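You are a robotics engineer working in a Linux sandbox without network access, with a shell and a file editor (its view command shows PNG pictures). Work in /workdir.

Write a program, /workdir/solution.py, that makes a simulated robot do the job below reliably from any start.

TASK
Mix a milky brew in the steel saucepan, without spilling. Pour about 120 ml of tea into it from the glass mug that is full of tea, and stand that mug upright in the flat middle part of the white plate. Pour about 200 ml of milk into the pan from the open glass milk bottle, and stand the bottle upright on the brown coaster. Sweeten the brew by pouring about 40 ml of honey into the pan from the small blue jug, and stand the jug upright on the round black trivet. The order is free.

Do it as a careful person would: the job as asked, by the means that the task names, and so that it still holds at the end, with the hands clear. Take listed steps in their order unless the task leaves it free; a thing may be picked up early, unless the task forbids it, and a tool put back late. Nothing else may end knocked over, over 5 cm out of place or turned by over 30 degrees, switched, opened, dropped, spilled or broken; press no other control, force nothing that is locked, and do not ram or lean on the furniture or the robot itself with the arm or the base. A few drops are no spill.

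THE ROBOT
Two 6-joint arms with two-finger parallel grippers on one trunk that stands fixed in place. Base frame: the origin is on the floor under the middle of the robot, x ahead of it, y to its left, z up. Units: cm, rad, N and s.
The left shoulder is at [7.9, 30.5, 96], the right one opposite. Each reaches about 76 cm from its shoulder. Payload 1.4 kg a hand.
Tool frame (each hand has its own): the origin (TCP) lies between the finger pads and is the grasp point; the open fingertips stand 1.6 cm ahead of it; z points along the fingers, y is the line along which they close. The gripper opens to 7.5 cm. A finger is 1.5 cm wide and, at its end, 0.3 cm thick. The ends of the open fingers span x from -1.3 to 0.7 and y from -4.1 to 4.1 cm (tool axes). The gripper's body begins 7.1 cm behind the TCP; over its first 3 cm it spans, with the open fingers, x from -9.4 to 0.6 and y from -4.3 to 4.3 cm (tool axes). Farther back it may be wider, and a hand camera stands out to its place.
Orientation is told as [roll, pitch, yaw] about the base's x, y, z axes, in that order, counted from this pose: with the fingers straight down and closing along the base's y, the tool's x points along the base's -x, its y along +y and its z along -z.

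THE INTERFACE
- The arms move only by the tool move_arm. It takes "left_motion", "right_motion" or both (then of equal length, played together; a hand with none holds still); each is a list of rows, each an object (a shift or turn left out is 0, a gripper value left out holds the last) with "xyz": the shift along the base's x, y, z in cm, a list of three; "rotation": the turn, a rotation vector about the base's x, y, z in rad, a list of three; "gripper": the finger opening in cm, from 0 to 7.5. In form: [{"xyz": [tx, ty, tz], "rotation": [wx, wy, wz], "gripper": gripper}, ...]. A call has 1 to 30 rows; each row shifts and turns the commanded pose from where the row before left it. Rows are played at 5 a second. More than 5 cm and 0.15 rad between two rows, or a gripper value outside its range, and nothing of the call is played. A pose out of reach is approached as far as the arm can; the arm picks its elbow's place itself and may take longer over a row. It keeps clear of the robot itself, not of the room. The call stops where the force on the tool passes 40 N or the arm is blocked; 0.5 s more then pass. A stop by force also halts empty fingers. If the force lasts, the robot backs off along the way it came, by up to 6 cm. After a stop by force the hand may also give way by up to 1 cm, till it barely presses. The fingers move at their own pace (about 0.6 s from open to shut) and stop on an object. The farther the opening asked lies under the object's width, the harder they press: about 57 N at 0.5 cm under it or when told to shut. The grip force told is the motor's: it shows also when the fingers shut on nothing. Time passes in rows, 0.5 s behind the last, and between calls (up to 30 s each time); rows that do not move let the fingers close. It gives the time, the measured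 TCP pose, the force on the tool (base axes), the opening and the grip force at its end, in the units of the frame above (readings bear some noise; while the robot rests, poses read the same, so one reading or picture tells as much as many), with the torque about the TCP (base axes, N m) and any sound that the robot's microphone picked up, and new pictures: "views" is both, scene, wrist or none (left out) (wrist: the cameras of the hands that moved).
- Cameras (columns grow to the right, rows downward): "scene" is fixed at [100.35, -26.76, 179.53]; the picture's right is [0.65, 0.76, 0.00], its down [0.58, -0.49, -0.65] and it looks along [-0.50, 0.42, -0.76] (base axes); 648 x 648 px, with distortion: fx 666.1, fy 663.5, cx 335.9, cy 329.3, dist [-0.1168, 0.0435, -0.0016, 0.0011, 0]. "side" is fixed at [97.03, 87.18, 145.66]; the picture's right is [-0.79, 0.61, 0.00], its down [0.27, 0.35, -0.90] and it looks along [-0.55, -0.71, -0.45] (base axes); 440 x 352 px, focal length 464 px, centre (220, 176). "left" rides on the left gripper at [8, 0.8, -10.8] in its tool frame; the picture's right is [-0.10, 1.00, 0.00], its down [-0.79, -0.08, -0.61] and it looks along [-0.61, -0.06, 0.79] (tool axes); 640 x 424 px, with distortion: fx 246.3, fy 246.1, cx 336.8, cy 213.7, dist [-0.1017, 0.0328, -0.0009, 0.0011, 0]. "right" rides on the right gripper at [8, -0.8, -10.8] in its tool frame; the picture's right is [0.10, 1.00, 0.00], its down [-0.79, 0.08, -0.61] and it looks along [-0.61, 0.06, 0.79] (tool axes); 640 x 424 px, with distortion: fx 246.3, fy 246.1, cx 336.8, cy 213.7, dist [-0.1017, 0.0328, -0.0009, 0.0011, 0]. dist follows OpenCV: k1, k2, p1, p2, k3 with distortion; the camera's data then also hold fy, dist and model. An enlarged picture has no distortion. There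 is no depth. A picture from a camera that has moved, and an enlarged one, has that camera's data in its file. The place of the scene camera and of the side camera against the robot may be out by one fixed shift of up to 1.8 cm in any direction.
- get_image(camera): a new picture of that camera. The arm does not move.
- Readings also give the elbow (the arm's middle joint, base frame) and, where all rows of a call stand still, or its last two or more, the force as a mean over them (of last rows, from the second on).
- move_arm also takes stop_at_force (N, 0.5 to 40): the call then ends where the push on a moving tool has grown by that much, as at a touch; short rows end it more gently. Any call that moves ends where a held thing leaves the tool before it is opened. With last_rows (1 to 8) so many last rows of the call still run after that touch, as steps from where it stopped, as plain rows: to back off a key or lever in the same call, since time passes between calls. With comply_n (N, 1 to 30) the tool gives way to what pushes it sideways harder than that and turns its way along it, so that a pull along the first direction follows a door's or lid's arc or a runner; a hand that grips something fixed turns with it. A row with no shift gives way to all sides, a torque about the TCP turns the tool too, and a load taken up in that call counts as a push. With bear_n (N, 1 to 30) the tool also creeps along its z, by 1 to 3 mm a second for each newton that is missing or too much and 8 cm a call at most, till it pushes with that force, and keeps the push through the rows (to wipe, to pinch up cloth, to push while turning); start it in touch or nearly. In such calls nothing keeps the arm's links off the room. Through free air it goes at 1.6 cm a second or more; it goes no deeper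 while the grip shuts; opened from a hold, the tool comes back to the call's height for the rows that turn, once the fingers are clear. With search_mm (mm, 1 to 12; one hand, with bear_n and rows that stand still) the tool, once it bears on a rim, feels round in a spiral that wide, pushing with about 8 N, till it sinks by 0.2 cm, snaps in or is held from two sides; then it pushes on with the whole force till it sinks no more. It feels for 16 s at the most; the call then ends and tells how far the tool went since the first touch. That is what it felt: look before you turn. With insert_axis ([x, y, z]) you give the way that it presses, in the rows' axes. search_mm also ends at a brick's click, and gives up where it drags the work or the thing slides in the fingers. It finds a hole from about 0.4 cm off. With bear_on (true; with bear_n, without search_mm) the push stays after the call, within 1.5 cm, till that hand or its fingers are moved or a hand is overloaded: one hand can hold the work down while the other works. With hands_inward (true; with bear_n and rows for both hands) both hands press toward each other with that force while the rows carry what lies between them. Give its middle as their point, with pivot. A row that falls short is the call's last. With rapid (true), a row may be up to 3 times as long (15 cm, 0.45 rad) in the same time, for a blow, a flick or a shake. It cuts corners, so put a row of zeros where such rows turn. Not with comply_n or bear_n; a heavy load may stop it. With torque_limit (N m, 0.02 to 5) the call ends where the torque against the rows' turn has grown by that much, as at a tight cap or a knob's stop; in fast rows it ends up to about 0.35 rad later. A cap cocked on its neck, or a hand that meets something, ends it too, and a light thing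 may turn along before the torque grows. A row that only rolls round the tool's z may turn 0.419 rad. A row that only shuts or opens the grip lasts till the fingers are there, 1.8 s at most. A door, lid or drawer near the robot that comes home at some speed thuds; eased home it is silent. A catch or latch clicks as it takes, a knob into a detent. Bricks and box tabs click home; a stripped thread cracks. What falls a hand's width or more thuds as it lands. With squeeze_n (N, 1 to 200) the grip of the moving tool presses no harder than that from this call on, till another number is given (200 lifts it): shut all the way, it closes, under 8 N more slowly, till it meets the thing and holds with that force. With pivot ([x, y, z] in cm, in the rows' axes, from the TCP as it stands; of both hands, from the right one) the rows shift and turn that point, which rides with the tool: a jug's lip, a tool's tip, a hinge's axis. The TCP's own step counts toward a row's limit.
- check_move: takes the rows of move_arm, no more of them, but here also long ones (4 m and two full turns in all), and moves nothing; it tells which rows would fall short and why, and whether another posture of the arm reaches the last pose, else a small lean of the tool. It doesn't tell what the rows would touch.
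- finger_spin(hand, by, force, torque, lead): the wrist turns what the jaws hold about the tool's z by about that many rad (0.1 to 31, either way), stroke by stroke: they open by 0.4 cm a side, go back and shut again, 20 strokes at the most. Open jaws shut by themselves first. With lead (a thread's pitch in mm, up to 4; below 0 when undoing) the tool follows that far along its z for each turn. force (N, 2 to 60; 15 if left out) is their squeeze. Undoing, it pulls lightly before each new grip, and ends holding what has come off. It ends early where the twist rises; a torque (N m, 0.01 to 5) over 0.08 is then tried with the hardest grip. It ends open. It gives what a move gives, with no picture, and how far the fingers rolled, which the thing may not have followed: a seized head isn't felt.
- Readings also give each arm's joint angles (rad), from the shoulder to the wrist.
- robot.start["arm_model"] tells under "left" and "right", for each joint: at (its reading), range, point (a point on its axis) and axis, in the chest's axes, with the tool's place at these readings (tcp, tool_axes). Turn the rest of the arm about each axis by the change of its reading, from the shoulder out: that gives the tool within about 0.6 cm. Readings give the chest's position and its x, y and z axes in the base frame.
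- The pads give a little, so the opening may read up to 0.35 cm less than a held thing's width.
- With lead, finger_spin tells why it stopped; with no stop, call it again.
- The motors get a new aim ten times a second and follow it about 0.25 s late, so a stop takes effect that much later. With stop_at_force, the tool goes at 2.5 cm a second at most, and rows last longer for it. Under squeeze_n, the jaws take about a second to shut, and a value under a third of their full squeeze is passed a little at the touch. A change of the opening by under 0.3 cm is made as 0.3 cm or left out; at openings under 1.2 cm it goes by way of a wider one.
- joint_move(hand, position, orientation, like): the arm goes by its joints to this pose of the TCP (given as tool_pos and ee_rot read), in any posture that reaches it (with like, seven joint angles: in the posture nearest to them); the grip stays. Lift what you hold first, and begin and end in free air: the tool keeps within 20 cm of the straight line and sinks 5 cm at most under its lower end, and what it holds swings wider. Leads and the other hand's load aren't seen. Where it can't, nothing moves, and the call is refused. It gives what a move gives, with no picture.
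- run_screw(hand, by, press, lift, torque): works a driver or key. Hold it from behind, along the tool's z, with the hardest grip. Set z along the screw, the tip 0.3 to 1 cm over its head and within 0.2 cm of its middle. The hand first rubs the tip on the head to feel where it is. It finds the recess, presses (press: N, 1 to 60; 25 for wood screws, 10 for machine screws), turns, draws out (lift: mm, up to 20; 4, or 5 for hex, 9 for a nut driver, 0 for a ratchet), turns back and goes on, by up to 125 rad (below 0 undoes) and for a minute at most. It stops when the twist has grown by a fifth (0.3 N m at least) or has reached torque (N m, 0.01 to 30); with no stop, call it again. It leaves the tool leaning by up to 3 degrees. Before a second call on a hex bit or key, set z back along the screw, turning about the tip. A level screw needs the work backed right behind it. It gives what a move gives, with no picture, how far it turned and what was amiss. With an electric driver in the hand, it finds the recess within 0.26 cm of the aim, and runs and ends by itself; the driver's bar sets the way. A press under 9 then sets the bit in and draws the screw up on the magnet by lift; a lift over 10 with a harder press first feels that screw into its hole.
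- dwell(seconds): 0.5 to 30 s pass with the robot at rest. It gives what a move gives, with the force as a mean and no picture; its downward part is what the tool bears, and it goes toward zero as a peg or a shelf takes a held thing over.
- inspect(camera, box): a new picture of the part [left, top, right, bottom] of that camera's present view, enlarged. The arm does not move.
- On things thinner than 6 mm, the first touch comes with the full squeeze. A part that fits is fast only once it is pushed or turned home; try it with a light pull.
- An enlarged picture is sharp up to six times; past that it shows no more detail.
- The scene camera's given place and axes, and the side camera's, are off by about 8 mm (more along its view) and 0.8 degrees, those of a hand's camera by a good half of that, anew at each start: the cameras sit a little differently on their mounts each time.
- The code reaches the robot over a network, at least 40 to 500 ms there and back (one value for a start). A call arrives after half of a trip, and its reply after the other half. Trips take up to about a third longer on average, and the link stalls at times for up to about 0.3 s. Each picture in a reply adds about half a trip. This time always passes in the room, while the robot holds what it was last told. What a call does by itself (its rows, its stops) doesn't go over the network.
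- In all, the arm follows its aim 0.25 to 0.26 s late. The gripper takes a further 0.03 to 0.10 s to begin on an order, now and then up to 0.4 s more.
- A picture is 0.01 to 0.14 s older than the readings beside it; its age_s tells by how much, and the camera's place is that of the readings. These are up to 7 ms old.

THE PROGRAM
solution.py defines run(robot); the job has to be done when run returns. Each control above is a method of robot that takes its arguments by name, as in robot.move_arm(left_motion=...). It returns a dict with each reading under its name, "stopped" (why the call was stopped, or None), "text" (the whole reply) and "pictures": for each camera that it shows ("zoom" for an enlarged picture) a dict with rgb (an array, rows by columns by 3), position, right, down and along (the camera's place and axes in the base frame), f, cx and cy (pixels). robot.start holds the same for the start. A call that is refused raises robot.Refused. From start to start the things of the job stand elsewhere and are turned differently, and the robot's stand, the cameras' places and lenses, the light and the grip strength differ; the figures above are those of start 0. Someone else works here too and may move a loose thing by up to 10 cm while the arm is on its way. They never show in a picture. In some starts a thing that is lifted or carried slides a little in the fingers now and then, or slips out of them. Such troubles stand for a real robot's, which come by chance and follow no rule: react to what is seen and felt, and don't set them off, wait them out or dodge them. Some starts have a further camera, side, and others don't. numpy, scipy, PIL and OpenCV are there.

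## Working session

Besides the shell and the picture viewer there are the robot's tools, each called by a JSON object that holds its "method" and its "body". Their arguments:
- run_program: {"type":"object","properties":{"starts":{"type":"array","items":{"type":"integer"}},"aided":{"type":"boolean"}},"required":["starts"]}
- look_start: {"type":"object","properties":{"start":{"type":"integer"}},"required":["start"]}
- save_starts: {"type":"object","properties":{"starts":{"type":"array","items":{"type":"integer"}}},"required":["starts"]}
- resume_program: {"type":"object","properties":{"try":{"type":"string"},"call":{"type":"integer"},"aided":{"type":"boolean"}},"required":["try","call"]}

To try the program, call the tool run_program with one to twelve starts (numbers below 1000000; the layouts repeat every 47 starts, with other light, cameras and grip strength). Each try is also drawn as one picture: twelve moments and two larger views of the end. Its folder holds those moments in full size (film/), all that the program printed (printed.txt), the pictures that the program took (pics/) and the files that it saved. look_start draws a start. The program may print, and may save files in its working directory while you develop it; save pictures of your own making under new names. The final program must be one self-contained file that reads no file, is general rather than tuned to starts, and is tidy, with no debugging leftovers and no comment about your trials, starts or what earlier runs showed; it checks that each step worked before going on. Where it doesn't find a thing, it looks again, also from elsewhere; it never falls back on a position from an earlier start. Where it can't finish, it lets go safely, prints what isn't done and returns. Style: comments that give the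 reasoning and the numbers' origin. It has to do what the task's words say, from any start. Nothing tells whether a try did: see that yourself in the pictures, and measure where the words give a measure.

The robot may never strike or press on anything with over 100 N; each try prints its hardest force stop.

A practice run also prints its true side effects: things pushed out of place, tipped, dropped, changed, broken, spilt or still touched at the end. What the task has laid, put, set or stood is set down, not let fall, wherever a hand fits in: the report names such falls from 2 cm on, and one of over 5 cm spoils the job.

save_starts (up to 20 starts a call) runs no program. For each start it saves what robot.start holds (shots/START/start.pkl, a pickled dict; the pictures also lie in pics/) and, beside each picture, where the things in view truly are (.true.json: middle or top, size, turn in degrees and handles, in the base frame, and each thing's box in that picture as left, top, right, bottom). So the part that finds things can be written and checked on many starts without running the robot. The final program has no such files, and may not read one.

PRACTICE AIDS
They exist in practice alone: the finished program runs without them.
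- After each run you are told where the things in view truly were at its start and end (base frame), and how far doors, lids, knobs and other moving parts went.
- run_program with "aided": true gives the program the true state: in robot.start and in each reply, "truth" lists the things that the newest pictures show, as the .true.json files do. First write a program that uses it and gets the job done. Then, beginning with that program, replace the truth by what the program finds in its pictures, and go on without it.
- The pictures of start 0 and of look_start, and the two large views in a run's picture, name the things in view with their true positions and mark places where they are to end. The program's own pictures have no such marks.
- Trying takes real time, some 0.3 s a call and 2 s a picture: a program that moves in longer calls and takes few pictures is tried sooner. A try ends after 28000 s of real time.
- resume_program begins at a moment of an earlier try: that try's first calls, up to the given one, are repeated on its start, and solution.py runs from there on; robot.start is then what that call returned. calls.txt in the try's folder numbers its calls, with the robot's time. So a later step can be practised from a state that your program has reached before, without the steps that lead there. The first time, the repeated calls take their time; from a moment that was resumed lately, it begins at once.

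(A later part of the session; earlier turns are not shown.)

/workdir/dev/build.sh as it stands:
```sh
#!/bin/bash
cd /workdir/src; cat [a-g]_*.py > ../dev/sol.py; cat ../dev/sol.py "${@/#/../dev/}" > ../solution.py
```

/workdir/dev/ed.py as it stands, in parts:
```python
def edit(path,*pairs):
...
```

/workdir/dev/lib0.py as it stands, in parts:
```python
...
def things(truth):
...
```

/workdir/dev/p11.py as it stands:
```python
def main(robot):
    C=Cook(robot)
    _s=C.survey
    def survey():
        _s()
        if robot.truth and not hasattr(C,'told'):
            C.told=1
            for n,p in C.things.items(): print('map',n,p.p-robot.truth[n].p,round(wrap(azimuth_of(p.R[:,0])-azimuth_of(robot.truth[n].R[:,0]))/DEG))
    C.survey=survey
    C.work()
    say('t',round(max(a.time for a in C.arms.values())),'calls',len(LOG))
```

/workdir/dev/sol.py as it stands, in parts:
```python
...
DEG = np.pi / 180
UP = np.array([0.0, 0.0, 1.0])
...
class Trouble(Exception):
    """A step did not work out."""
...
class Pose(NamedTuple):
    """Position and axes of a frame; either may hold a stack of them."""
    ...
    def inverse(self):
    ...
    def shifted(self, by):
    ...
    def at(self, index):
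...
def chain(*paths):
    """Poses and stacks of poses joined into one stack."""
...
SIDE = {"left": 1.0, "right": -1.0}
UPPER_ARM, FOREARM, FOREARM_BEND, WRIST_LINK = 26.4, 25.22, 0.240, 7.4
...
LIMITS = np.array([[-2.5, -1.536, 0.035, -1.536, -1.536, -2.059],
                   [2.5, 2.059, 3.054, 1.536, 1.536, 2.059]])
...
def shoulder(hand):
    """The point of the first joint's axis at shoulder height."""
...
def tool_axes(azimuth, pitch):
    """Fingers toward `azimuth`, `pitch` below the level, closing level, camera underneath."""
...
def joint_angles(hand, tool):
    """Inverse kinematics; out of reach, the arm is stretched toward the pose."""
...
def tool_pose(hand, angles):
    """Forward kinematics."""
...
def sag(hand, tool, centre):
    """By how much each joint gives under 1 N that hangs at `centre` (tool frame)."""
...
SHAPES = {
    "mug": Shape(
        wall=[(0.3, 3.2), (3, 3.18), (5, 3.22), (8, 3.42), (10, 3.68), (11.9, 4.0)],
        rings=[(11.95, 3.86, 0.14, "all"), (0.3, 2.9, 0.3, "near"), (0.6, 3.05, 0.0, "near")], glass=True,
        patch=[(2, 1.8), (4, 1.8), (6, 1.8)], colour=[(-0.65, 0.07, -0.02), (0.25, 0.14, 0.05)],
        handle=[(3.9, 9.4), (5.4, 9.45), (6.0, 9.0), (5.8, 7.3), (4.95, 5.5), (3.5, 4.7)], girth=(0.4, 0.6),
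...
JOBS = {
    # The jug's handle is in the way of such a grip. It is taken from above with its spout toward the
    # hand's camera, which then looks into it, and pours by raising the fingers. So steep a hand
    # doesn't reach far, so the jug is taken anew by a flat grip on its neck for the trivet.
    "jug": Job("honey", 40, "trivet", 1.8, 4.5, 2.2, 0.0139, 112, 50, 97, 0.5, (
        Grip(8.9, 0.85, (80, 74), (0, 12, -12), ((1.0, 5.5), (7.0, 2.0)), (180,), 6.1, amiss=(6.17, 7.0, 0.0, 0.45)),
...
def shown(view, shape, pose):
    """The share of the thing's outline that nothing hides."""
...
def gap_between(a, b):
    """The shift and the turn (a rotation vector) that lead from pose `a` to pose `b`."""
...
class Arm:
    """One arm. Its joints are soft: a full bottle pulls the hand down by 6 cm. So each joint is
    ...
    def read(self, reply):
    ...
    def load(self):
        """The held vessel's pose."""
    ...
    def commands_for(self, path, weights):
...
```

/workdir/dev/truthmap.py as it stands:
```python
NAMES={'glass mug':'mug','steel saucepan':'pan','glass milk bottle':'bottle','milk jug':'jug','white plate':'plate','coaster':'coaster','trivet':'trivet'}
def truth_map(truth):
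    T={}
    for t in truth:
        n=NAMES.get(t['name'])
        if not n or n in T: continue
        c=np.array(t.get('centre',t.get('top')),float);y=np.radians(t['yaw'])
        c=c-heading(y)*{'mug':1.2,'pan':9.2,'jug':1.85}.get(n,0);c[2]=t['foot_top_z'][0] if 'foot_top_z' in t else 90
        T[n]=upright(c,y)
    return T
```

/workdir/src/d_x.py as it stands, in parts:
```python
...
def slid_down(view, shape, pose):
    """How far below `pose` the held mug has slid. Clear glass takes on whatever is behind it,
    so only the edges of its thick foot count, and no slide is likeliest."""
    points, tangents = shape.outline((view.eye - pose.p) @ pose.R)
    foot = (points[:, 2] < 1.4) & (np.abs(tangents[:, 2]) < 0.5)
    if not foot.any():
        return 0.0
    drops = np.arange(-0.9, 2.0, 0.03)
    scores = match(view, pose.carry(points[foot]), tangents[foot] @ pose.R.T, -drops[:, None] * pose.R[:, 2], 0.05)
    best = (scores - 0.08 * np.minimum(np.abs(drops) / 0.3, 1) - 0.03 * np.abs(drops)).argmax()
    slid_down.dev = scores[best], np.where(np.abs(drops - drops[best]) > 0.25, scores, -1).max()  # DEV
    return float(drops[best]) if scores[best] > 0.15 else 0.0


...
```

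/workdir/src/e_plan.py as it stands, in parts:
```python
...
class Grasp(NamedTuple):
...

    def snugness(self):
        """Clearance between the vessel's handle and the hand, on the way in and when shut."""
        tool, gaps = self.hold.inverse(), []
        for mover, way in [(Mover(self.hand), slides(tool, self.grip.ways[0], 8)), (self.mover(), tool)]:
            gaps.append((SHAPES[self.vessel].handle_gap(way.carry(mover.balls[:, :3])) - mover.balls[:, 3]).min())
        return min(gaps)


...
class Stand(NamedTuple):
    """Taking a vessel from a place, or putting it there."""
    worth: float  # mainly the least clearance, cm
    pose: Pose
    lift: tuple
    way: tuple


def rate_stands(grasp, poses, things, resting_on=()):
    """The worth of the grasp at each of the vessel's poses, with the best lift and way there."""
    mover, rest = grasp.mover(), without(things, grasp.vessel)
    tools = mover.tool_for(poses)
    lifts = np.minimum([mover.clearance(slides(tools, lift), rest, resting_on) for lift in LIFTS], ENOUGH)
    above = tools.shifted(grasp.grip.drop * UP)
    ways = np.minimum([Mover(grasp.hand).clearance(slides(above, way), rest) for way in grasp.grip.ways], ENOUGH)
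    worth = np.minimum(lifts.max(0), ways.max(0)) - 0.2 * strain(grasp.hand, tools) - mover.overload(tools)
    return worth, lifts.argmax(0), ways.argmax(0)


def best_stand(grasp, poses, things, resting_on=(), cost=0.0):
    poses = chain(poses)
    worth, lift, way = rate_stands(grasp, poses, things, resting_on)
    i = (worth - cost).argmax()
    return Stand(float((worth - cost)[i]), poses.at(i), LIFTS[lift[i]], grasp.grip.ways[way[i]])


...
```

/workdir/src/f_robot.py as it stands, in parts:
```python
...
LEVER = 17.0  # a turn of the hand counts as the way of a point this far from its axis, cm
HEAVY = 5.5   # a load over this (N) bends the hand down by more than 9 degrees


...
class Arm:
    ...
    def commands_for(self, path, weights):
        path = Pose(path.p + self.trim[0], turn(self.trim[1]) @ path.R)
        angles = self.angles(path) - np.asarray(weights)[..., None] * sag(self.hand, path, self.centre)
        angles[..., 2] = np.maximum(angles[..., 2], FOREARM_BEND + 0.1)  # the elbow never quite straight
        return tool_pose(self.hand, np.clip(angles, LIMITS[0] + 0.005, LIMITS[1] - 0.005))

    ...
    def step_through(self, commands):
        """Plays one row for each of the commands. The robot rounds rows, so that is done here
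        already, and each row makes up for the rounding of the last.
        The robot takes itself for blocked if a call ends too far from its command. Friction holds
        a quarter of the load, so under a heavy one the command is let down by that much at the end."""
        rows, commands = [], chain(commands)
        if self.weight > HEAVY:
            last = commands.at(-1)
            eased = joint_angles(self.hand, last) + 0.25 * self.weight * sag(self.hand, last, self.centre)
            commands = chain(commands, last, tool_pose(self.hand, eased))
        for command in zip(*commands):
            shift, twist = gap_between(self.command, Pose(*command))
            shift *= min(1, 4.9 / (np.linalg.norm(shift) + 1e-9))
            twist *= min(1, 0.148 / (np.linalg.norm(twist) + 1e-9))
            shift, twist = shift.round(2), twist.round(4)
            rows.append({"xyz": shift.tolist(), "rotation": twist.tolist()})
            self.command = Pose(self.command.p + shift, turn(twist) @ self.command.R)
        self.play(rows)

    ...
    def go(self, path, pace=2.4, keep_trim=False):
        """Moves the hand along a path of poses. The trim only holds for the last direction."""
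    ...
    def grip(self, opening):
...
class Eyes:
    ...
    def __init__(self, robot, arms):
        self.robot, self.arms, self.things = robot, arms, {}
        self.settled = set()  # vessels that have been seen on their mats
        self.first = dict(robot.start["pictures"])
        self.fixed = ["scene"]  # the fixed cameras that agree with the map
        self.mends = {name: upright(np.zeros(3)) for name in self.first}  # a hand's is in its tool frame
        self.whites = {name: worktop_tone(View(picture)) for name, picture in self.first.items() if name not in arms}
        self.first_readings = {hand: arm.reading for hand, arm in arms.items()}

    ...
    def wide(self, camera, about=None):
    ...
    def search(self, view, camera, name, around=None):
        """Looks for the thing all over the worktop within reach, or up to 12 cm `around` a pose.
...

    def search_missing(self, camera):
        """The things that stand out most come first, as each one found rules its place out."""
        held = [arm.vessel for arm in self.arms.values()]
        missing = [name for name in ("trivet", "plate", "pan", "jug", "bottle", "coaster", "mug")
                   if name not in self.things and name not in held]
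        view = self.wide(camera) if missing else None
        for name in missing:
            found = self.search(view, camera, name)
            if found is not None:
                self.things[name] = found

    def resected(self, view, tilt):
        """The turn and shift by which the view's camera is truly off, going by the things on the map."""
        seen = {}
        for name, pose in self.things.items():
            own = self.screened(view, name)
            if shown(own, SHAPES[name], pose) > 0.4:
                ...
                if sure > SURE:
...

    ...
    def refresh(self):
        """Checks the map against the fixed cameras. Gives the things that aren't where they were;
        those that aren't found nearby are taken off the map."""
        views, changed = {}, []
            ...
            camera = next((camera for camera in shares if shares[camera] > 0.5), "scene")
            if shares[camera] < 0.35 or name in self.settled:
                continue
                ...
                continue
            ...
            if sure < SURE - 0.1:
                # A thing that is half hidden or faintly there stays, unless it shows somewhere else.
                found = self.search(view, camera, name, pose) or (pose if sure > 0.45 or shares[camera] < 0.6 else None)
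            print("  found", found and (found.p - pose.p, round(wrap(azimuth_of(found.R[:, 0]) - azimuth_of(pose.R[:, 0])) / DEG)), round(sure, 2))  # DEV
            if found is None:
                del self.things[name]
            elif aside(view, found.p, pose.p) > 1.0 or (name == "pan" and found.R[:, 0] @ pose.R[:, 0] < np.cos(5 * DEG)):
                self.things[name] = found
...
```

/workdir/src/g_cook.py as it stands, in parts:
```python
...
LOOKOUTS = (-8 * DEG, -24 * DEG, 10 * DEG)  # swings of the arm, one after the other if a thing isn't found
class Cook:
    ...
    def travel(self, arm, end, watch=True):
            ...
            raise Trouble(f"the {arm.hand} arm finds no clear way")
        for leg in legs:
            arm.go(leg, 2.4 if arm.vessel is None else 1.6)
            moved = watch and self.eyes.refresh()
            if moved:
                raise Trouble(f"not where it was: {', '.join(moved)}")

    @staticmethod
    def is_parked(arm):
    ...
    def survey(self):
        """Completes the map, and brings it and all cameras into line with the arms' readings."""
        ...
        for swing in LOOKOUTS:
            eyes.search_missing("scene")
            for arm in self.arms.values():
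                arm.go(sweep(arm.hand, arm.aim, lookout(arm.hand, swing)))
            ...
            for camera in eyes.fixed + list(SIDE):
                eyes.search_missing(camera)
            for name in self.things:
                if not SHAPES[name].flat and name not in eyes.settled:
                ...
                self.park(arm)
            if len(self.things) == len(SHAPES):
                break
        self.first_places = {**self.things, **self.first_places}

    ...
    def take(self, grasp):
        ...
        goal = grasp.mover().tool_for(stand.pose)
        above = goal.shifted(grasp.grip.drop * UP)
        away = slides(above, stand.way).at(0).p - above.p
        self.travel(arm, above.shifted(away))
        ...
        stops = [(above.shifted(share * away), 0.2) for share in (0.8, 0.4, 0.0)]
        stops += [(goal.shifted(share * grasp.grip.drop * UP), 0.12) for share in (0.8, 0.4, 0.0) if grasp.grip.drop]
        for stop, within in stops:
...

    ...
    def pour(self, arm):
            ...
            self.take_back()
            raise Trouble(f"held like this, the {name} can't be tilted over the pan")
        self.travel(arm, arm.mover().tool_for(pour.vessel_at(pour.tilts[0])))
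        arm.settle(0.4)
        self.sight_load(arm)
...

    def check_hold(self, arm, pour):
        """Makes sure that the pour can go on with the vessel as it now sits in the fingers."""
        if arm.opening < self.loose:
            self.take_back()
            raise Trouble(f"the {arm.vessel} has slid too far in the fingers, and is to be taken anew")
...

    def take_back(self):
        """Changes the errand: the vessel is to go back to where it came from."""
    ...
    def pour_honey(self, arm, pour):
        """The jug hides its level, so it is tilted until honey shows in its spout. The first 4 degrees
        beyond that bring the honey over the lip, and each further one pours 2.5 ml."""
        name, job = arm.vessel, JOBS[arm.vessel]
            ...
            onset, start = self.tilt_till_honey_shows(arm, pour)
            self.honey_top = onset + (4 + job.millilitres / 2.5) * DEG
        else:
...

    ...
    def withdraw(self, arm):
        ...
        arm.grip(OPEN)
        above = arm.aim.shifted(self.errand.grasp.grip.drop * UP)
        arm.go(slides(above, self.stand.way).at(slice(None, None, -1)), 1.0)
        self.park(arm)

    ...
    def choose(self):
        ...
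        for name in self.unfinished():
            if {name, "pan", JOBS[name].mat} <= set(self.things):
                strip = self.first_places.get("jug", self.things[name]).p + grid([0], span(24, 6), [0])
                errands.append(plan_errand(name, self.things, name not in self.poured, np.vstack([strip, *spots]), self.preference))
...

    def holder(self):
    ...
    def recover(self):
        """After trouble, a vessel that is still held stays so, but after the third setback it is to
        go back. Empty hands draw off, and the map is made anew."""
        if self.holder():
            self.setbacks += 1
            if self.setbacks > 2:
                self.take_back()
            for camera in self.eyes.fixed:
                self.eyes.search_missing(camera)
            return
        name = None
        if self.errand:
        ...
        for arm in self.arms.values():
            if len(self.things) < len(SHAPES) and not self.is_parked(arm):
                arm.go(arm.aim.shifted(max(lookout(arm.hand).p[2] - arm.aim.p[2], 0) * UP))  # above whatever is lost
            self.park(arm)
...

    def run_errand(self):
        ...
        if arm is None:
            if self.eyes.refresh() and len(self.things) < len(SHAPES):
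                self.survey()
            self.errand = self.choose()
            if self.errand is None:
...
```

```bash
cd /workdir/dev; cp -r ../src src_031; PYTHONPATH=. python3 - <<'EOF'
from ed import edit
edit('d_x.py',
('''    drops = np.arange(-0.9, 2.0, 0.03)
''','''    drops = np.arange(-0.9, 5.0, 0.03)  # then it would hang by its rim
'''),
('''    best = (scores - 0.08 * np.minimum(np.abs(drops) / 0.3, 1) - 0.03 * np.abs(drops)).argmax()
''','''    best = (scores - np.interp(np.abs(drops), [0, 0.3, 2], [0, 0.09, 0.14])).argmax()
'''))
edit('e_plan.py',
('''    def snugness(self):
''','''    def slid(self):
        """How far the vessel has slid down in the fingers."""
        return self.hold.inverse().p[2] - self.grip.height

    def rise(self):
        """How far the open hand has to go up, or down, to where it can pass the vessel."""
        return self.grip.drop - max(self.slid() - 0.3, 0)

    def snugness(self):
'''),
('''    lift: tuple
    way: tuple
''','''    lift: tuple
    way: tuple
    rise: float
'''),
('''    above = tools.shifted(grasp.grip.drop * UP)
    ways =''','''    above = tools.shifted(grasp.rise() * UP)
    ways ='''),
('''grasp.grip.ways[way[i]])''','''grasp.grip.ways[way[i]], grasp.rise())'''))
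edit('f_robot.py',
('''HEAVY = 5.5   # a load over this (N) bends the hand down by more than 9 degrees
''',''),
('''        angles[..., 2] = np.maximum(angles[..., 2], FOREARM_BEND + 0.1)  # the elbow never quite straight
''','''        place = tool_pose(self.hand, angles).p
        for _ in range(5):  # at the wrist's limit, the hand's place goes before its lean
            angles[..., 3] -= 0.4 * (angles[..., 3] - angles[..., 3].clip(*0.99 * LIMITS[:, 3]))
            angles = joint_angles(self.hand, Pose(place, tool_pose(self.hand, angles).R))
        angles[..., 2] = np.maximum(angles[..., 2], FOREARM_BEND + 0.1)  # the elbow never quite straight
'''),
('''        The robot takes itself for blocked if a call ends too far from its command. Friction holds
        a quarter of the load, so under a heavy one the command is let down by that much at the end."""
        rows, commands = [], chain(commands)
        if self.weight > HEAVY:
            last = commands.at(-1)
            eased = joint_angles(self.hand, last) + 0.25 * self.weight * sag(self.hand, last, self.centre)
            commands = chain(commands, last, tool_pose(self.hand, eased))
''','''        The robot takes itself for blocked if a call ends some 7 cm from its command. Friction holds a
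        quarter of the load, so where the arm gives over 4.4 cm, the command is let down by that share."""
        rows, commands = [], chain(commands)
        last = commands.at(-1)
        eased = tool_pose(self.hand, joint_angles(self.hand, last) + self.weight / 4 * sag(self.hand, last, self.centre))
        if np.linalg.norm(eased.p - last.p) > 4.4 / 4:
            commands = chain(commands, last, eased)
'''),
('''        self.settled = set()  # vessels that have been seen on their mats
''','''        self.settled = set()  # vessels that have been seen on their mats
        self.missed = set()   # things that no longer show where the map has them
'''),
('''    def search_missing(self, camera):''','''    def resected(self''','''    def missing(self):
        """The things that stand out most come first, as each one found rules its place out."""
        held = [arm.vessel for arm in self.arms.values()]
        return [name for name in ("trivet", "plate", "pan", "jug", "bottle", "coaster", "mug")
                if name in self.missed or (name not in self.things and name not in held)]

    def search_missing(self, camera, anywhere=False):
        """A thing that has been moved is sought near its old place, unless it may be `anywhere`."""
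        view = self.wide(camera) if self.missing() else None
        for name in self.missing():
            found = self.search(view, camera, name, None if anywhere else self.things.get(name))
            if found is not None:
                self.things[name] = found
                self.missed.discard(name)

'''),
('''        """Checks the map against the fixed cameras. Gives the things that aren't where they were;
        those that aren't found nearby are taken off the map."""''','''        """Checks the map against the fixed cameras. Gives the things that aren't where they were."""'''),
('''shares[camera] < 0.35 or name in self.settled:''','''shares[camera] < 0.35 or name in self.settled | self.missed:'''),
('''                # A thing that is half hidden or faintly there stays, unless it shows somewhere else.
                found = self.search(view, camera, name, pose) or (pose if sure > 0.45 or shares[camera] < 0.6 else None)
''','''                # A thing that is faintly there, or that an arm may hide, stays unless it shows somewhere else.
                found = self.search(view, camera, name, pose)
                view.screens = view.screens + [0, 0, 0, 2.5]
                found = found or (pose if sure > 0.45 or shown(view, SHAPES[name], pose) < 0.6 else None)
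'''),
('''                del self.things[name]
''','''                self.missed.add(name)
'''))
edit('g_cook.py',
('''        for leg in legs:
            arm.go(leg, 2.4 if arm.vessel is None else 1.6)
''','''        for leg in legs:
            opening = arm.opening
            arm.go(leg, 2.4 if arm.vessel is None else 1.6)
            if watch and arm.vessel and abs(arm.opening - opening) > 0.25:
                raise Trouble(f"the {arm.vessel} has slid in the fingers")
'''),
('''            eyes.search_missing("scene")
''','''            anywhere = swing != LOOKOUTS[0]
            eyes.search_missing("scene", anywhere)
'''),
('''                eyes.search_missing(camera)
            for name in self.things:''','''                eyes.search_missing(camera, anywhere)
            for name in self.things:'''),
('''            if len(self.things) == len(SHAPES):
                break''','''            if not eyes.missing():
                break'''),
('''        above = goal.shifted(grasp.grip.drop * UP)
''','''        above = goal.shifted(stand.rise * UP)
'''),
('''(goal.shifted(share * grasp.grip.drop * UP), 0.12) for share in (0.8, 0.4, 0.0) if grasp.grip.drop]''','''(goal.shifted(share * stand.rise * UP), 0.12) for share in (0.8, 0.4, 0.0) if stand.rise]'''),
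('''            raise Trouble(f"held like this, the {name} can't be tilted over the pan")
''','''            raise Trouble(f"held like this, the {name} can't be tilted over the pan")
        self.check_hold(arm, pour)
'''),
('''        if arm.opening < self.loose:
''','''        if arm.opening < self.loose or self.errand.grasp._replace(hold=arm.hold).slid() > 2.2:
'''),
('''The first 4 degrees
        beyond''','''The first 2 degrees
        beyond'''),
('''onset + (4 + job''','''onset + (2 + job'''),
('''        above = arm.aim.shifted(self.errand.grasp.grip.drop * UP)
''','''        above = arm.aim.shifted(self.stand.rise * UP)
'''),
('''            if {name, "pan", JOBS[name].mat} <= set(self.things):
''','''            if not {name, "pan", JOBS[name].mat} & set(self.eyes.missing()):
'''),
('''        """After trouble, a vessel that is still held stays so, but after the third setback it is to
        go back. Empty hands draw off, and the map is made anew."""
        if self.holder():
            self.setbacks += 1
            if self.setbacks > 2:
                self.take_back()
            for camera in self.eyes.fixed:
                self.eyes.search_missing(camera)
            return
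''','''        """After trouble, a vessel that is still held stays so, but after the third setback, or if
        something isn't found again, it is to go back. Empty hands draw off, and the map is made anew."""
        if self.holder():
            self.setbacks += 1
            for camera in self.eyes.fixed:
                self.eyes.search_missing(camera)
            if self.setbacks > 2 or self.eyes.missed:
                self.take_back()
            return
'''),
('''            if len(self.things) < len(SHAPES) and not self.is_parked(arm):
''','''            if self.eyes.missing() and not self.is_parked(arm):
'''),
('''            if self.eyes.refresh() and len(self.things) < len(SHAPES):
                self.survey()
''','''            self.eyes.refresh()
            if self.eyes.missed:
                self.survey()
'''))
EOF
grep -n "HEAVY\|len(SHAPES)" ../src/*.py; cat ed.py
```

```text
def edit(path,*pairs):
    path='/workdir/src/'+path if '/' not in path else path
    s=open(path).read()
    for p in pairs:
        if len(p)==2:
            assert s.count(p[0])==1,(path,p[0],s.count(p[0]));s=s.replace(*p)
        else:
            a=s.index(p[0]);b=s.index(p[1],a) if p[1] else len(s);s=s[:a]+p[2]+s[b:]
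    open(path,'w').write(s)
```

```bash
cd /workdir/dev; export OMP_NUM_THREADS=1 OPENBLAS_NUM_THREADS=1; cat > t63.py <<'E'
from show import *
exec(open('truthmap.py').read())
for run in sorted(glob.glob('/workdir/runs/0[23][0-9]_start*')):
    if int(run.split('/')[-1][:3])<int(sys.argv[1]): continue
    try: L,V=pickle.load(open(f'{run}/log.pkl','rb'))
    except Exception: continue
    last={};near={};hands={}
    for i,(k,kw,r) in enumerate(L,1):
        for h in SIDE:
            if h+'_tool_pos' in r: hands[h]=np.array(r[h+'_tool_pos'])
        for n in last:
            near[n]=min([near[n]]+[np.linalg.norm(p-last[n][0]) for p in hands.values()])
        names=[t['name'] for t in r.get('truth') or []]
        for t in r.get('truth') or []:
            n=t['name']
            if n not in NAMES: continue
            c=np.array(t.get('centre',t.get('top')),float)
            if n in last and 1.0<np.linalg.norm(c-last[n][0])<14 and near[n]>(6 if n in('glass mug','glass milk bottle','milk jug') else 0) and abs(c[2]-last[n][0][2])<0.3:
                print(run.split('/')[-1],n,last[n][1],i,last[n][0],c-last[n][0],'nearest hand %.1f'%near[n])
            if n not in last or np.linalg.norm(c-last[n][0])<14 or near[n]<6:
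                last[n]=(c,i);near[n]=min([99]+[np.linalg.norm(p-c) for p in hands.values()])
E
python3 t63.py 20
```

```text
024_start2 milk jug 87 88 [40.2 17.4 95. ] [ -1.8 -11.8   0. ] nearest hand 17.7
024_start6 glass mug 43 44 [51.1  5.9 96.1] [ 1. -5.  0.] nearest hand 9.7
024_start6 steel saucepan 43 44 [57.  16.  96.2] [ 7.1 -3.5  0. ] nearest hand 19.3
025_start10 coaster 385 386 [40.7 32.  90.3] [1.  0.2 0.3] nearest hand 9.5
025_start10 coaster 425 426 [42.8 31.6 90.3] [ 1.5 -0.2  0.3] nearest hand 10.9
025_start10 coaster 438 439 [44.8 30.9 90.3] [ 0.3 -1.1  0.3] nearest hand 10.2
025_start10 coaster 559 560 [46.6 28.  90.3] [1.3 0.  0.3] nearest hand 10.8
025_start10 coaster 596 597 [47.5 28.3 90.3] [ 2.5 -0.9  0.3] nearest hand 9.6
025_start10 steel saucepan 602 603 [57.2  5.9 96.2] [ 0.9 -1.7  0. ] nearest hand 18.2
025_start10 coaster 602 603 [50.  27.2 90.3] [ 2.4 -1.5  0.3] nearest hand 9.1
025_start4 glass milk bottle 529 530 [ 44.4  45.5 100. ] [ 3.4 -0.2  0. ] nearest hand 16.5
025_start4 coaster 529 530 [45.  49.8 90.3] [ 2.8 -0.2  0.3] nearest hand 23.6
026_start0 steel saucepan 62 63 [57.  16.  96.2] [8.2 0.  0. ] nearest hand 16.3
026_start0 milk jug 190 191 [48.9 25.5 95. ] [-3.  -0.1  0. ] nearest hand 6.7
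026_start0 glass mug 220 221 [51.1  5.9 96.1] [-0.5 -1.2  0.1] nearest hand 8.5
026_start1 steel saucepan 148 149 [57.5 -3.3 96.2] [1.2 1.7 0. ] nearest hand 16.9
026_start1 steel saucepan 280 281 [58.6 -1.6 96.2] [3.1 2.3 0. ] nearest hand 13.0
026_start1 steel saucepan 310 311 [61.8  0.7 96.2] [-0.8  4.3  0. ] nearest hand 9.9
026_start4 steel saucepan 359 360 [62.1 21.  96.2] [ 1.  -0.1  0. ] nearest hand 20.4
026_start4 steel saucepan 366 367 [63.9 20.5 96.2] [ 4.6 -2.4  0. ] nearest hand 16.7
026_start4 glass mug 4388 4389 [57.3 12.  96.1] [1.  2.1 0. ] nearest hand 7.3
026_start4 steel saucepan 4531 4532 [68.5 18.1 96.2] [ 0.8 -0.8  0. ] nearest hand 10.1
026_start4 steel saucepan 4537 4538 [69.4 17.3 96.2] [ 3.  -2.6  0. ] nearest hand 10.2
026_start4 glass mug 4543 4544 [58.4 14.  96.1] [-1.3 -1.3  0. ] nearest hand 8.7
026_start53 steel saucepan 105 106 [57.  16.  96.2] [9.  2.8 0. ] nearest hand 17.1
026_start8 steel saucepan 133 134 [ 57.  -14.   96.2] [ 3.1 -0.1  0. ] nearest hand 14.3
026_start8 steel saucepan 139 140 [ 60.1 -14.1  96.2] [3.3 0.9 0. ] nearest hand 14.5
027_start0 steel saucepan 257 258 [57.4 15.9 96.2] [ 2.1 -0.1  0. ] nearest hand 9.3
027_start1 steel saucepan 130 131 [57.  -4.  96.2] [-2.6 -1.5  0. ] nearest hand 11.8
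027_start4 glass mug 196 197 [57.4 11.8 96.1] [-4.9  1.   0. ] nearest hand 10.9
027_start4 glass mug 197 198 [52.5 12.8 96.1] [-1.   0.3  0.2] nearest hand 15.0
027_start4 glass mug 198 199 [51.5 13.1 96.3] [ 1.1 -0.5 -0.2] nearest hand 16.1
027_start8 glass milk bottle 279 280 [40.1 14.4 99.5] [-0.7 -1.   0.1] nearest hand 9.0
027_start8 steel saucepan 281 282 [ 57.4 -14.1  96.2] [ 5.  -4.1  0. ] nearest hand 16.0
027_start8 steel saucepan 289 290 [ 62.4 -18.2  96.2] [ 2.2 -1.   0. ] nearest hand 15.6
027_start8 glass milk bottle 281 298 [39.4 13.4 99.6] [ 2.8 -1.5  0. ] nearest hand 9.0
031_start52 white plate 217 218 [ 45.5 -28.2  91. ] [ 2.8 12.3 -0.2] nearest hand 11.0
```

```bash
cd /workdir/dev; export OMP_NUM_THREADS=1 OPENBLAS_NUM_THREADS=1; cat > t64.py <<'E'
from show import *
import json
exec(open('truthmap.py').read())
n_=0
for run in sorted(glob.glob('/workdir/runs/0[23][0-9]_start*')):
    if int(run.split('/')[-1][:3])<27: continue
    try: L,V=pickle.load(open(f'{run}/log.pkl','rb'))
    except Exception: continue
    s=run.split('start')[-1];T0=[]
    for f in glob.glob(f'/workdir/shots/{s}/pics/*.true.json'):
        j=json.load(open(f));T0+=j if isinstance(j,list) else j.get('things',[])
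    n_+=1;done=set()
    for i,(k,kw,r) in enumerate(L[:45],1):
        for t in r.get('truth') or []:
            c=np.array(t.get('centre',t.get('top')),float)
            ds=[np.linalg.norm(c-np.array(u.get('centre',u.get('top')),float)) for u in T0 if u['name']==t['name']]
            if ds and 1<min(ds)<15 and t['name'] not in done: print(run.split('/')[-1],t['name'],i,round(min(ds),1));done.add(t['name'])
print(n_)
E
python3 t64.py; ./build.sh spy.py p11.py; timeout 500 python3 t22.py "[1,4]" | cut -c1-200
```

```text
54Traceback (most recent call last):
  File "/workdir/dev/t22.py", line 24, in <module>
    for s in eval(sys.argv[1]): sim(s)
                                ~~~^^^
  File "/workdir/dev/t22.py", line 12, in sim
    e=C.choose()
  File "/workdir/dev/sol.py", line 2112, in choose
    if not {name, "pan", JOBS[name].mat} & set(self.eyes.missing()):
                                               ^^^^^^^^^
AttributeError: 'Cook' object has no attribute 'eyes'
```

```bash
cd /workdir/dev; export OMP_NUM_THREADS=1 OPENBLAS_NUM_THREADS=1; sed -n 1,12p t22.py | cut -c1-220; sed -i 's/^    e=C.choose()/    C.eyes=type("E",(),dict(missing=lambda s:[]))();e=C.choose()/' t22.py; timeout 500 python3 t22.py "[1]" | cut -c1-200; python3 - <<'E'
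from sol import *
import pickle
st=pickle.load(open('/workdir/shots/0/start.pkl','rb'))
class R: start=st
a=Arm(R,'left')
for r in (30,34,38,42):
  for pitch in (80,90,100):
    P=Pose(shoulder('left')+[r,0,8],tool_axes(0,pitch*DEG))
    c=a.commands_for(P,0.0);d,w=gap_between(P,c)
    print(r,pitch,(joint_angles('left',P)/DEG).round(1),d.round(2),(w/DEG).round(1))
P=chain(P,P);print(a.commands_for(P,np.array([1.,2])).p)
E
```

```text
from sol import *
from t4 import tm as truth
import sys,time,builtins
np.set_printoptions(precision=1,suppress=True,linewidth=200)
import sol
sol.print=lambda *a,**k:None
def rt(m,a,b,T):
    legs,safe=m.route(a,b,T);return m.dev
def sim(s):
    C=Cook.__new__(Cook);C.things=T=dict(truth(s));C.first_places=dict(T);C.poured=set();C.failures=[];out=[];t0=time.time();worst=9
    for _ in range(10):
        e=C.choose()
30 80 [ 0.   8.1 81.2 80.7 -0.   0. ] [0. 0. 0.] [0. 0. 0.]
30 90 [ 0.  18.  69.9 92.2 -0.   0. ] [0. 0. 0.] [ 0.  -4.2  0. ]
30 100 [  0.   28.2  58.  103.9  -0.    0. ] [ 0.07  0.   -0.01] [  0.  -13.9   0. ]
34 80 [ 0.  17.7 69.3 83.  -0.   0. ] [0. 0. 0.] [0. 0. 0.]
34 90 [ 0.  29.1 53.9 97.  -0.   0. ] [0. 0. 0.] [ 0.  -6.9  0. ]
34 100 [  0.   43.6  32.3 114.1  -0.    0. ] [0. 0. 0.] [  0.  -16.7   0. ]
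38 80 [ 0.  28.8 53.3 87.9 -0.   0. ] [0. 0. 0.] [ 0.  -0.4  0. ]
38 90 [  0.   48.8  19.4 111.8  -0.    0. ] [0. 0. 0.] [  0.  -10.4   0. ]
38 100 [  0.   55.2  13.8 121.   -0.    0. ] [-2.1   0.   -1.46] [  0.  -15.7   0. ]
42 80 [  0.   50.7  14.5 104.8  -0.    0. ] [0. 0. 0.] [ 0.  -7.1  0. ]
42 90 [  0.   54.2  13.8 112.1  -0.    0. ] [-2.54  0.   -1.83] [  0. -10.   0.]
42 100 [  0.   57.5  13.8 118.7  -0.    0. ] [-4.97  0.   -3.17] [  0.  -13.8   0. ]
[[ 42.94507454  30.         101.06716577]
 [ 42.85833336  30.         101.29955482]]Traceback (most recent call last):
  File "/workdir/dev/t22.py", line 24, in <module>
    for s in eval(sys.argv[1]): sim(s)
                                ~~~^^^
  File "/workdir/dev/t22.py", line 12, in sim
    e=C.choose()
  File "/workdir/dev/sol.py", line 2112, in choose
    if not {name, "pan", JOBS[name].mat} & set(self.eyes.missing()):
                                               ^^^^^^^^^
AttributeError: 'Cook' object has no attribute 'eyes'
```

```bash
cd /workdir/dev; export OMP_NUM_THREADS=1 OPENBLAS_NUM_THREADS=1; sed -i 's/^        e=C.choose()/        C.eyes=type("E",(),dict(missing=lambda s:[]))();e=C.choose()/' t22.py; timeout 500 python3 t22.py "[1]" | cut -c1-200; ./build.sh spy.py p11.py
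```

```text
1 jL> 1.3 | jLp> 1.3 | jR 1.3 | mRp 1.8 | bLp 1.5  21s
```

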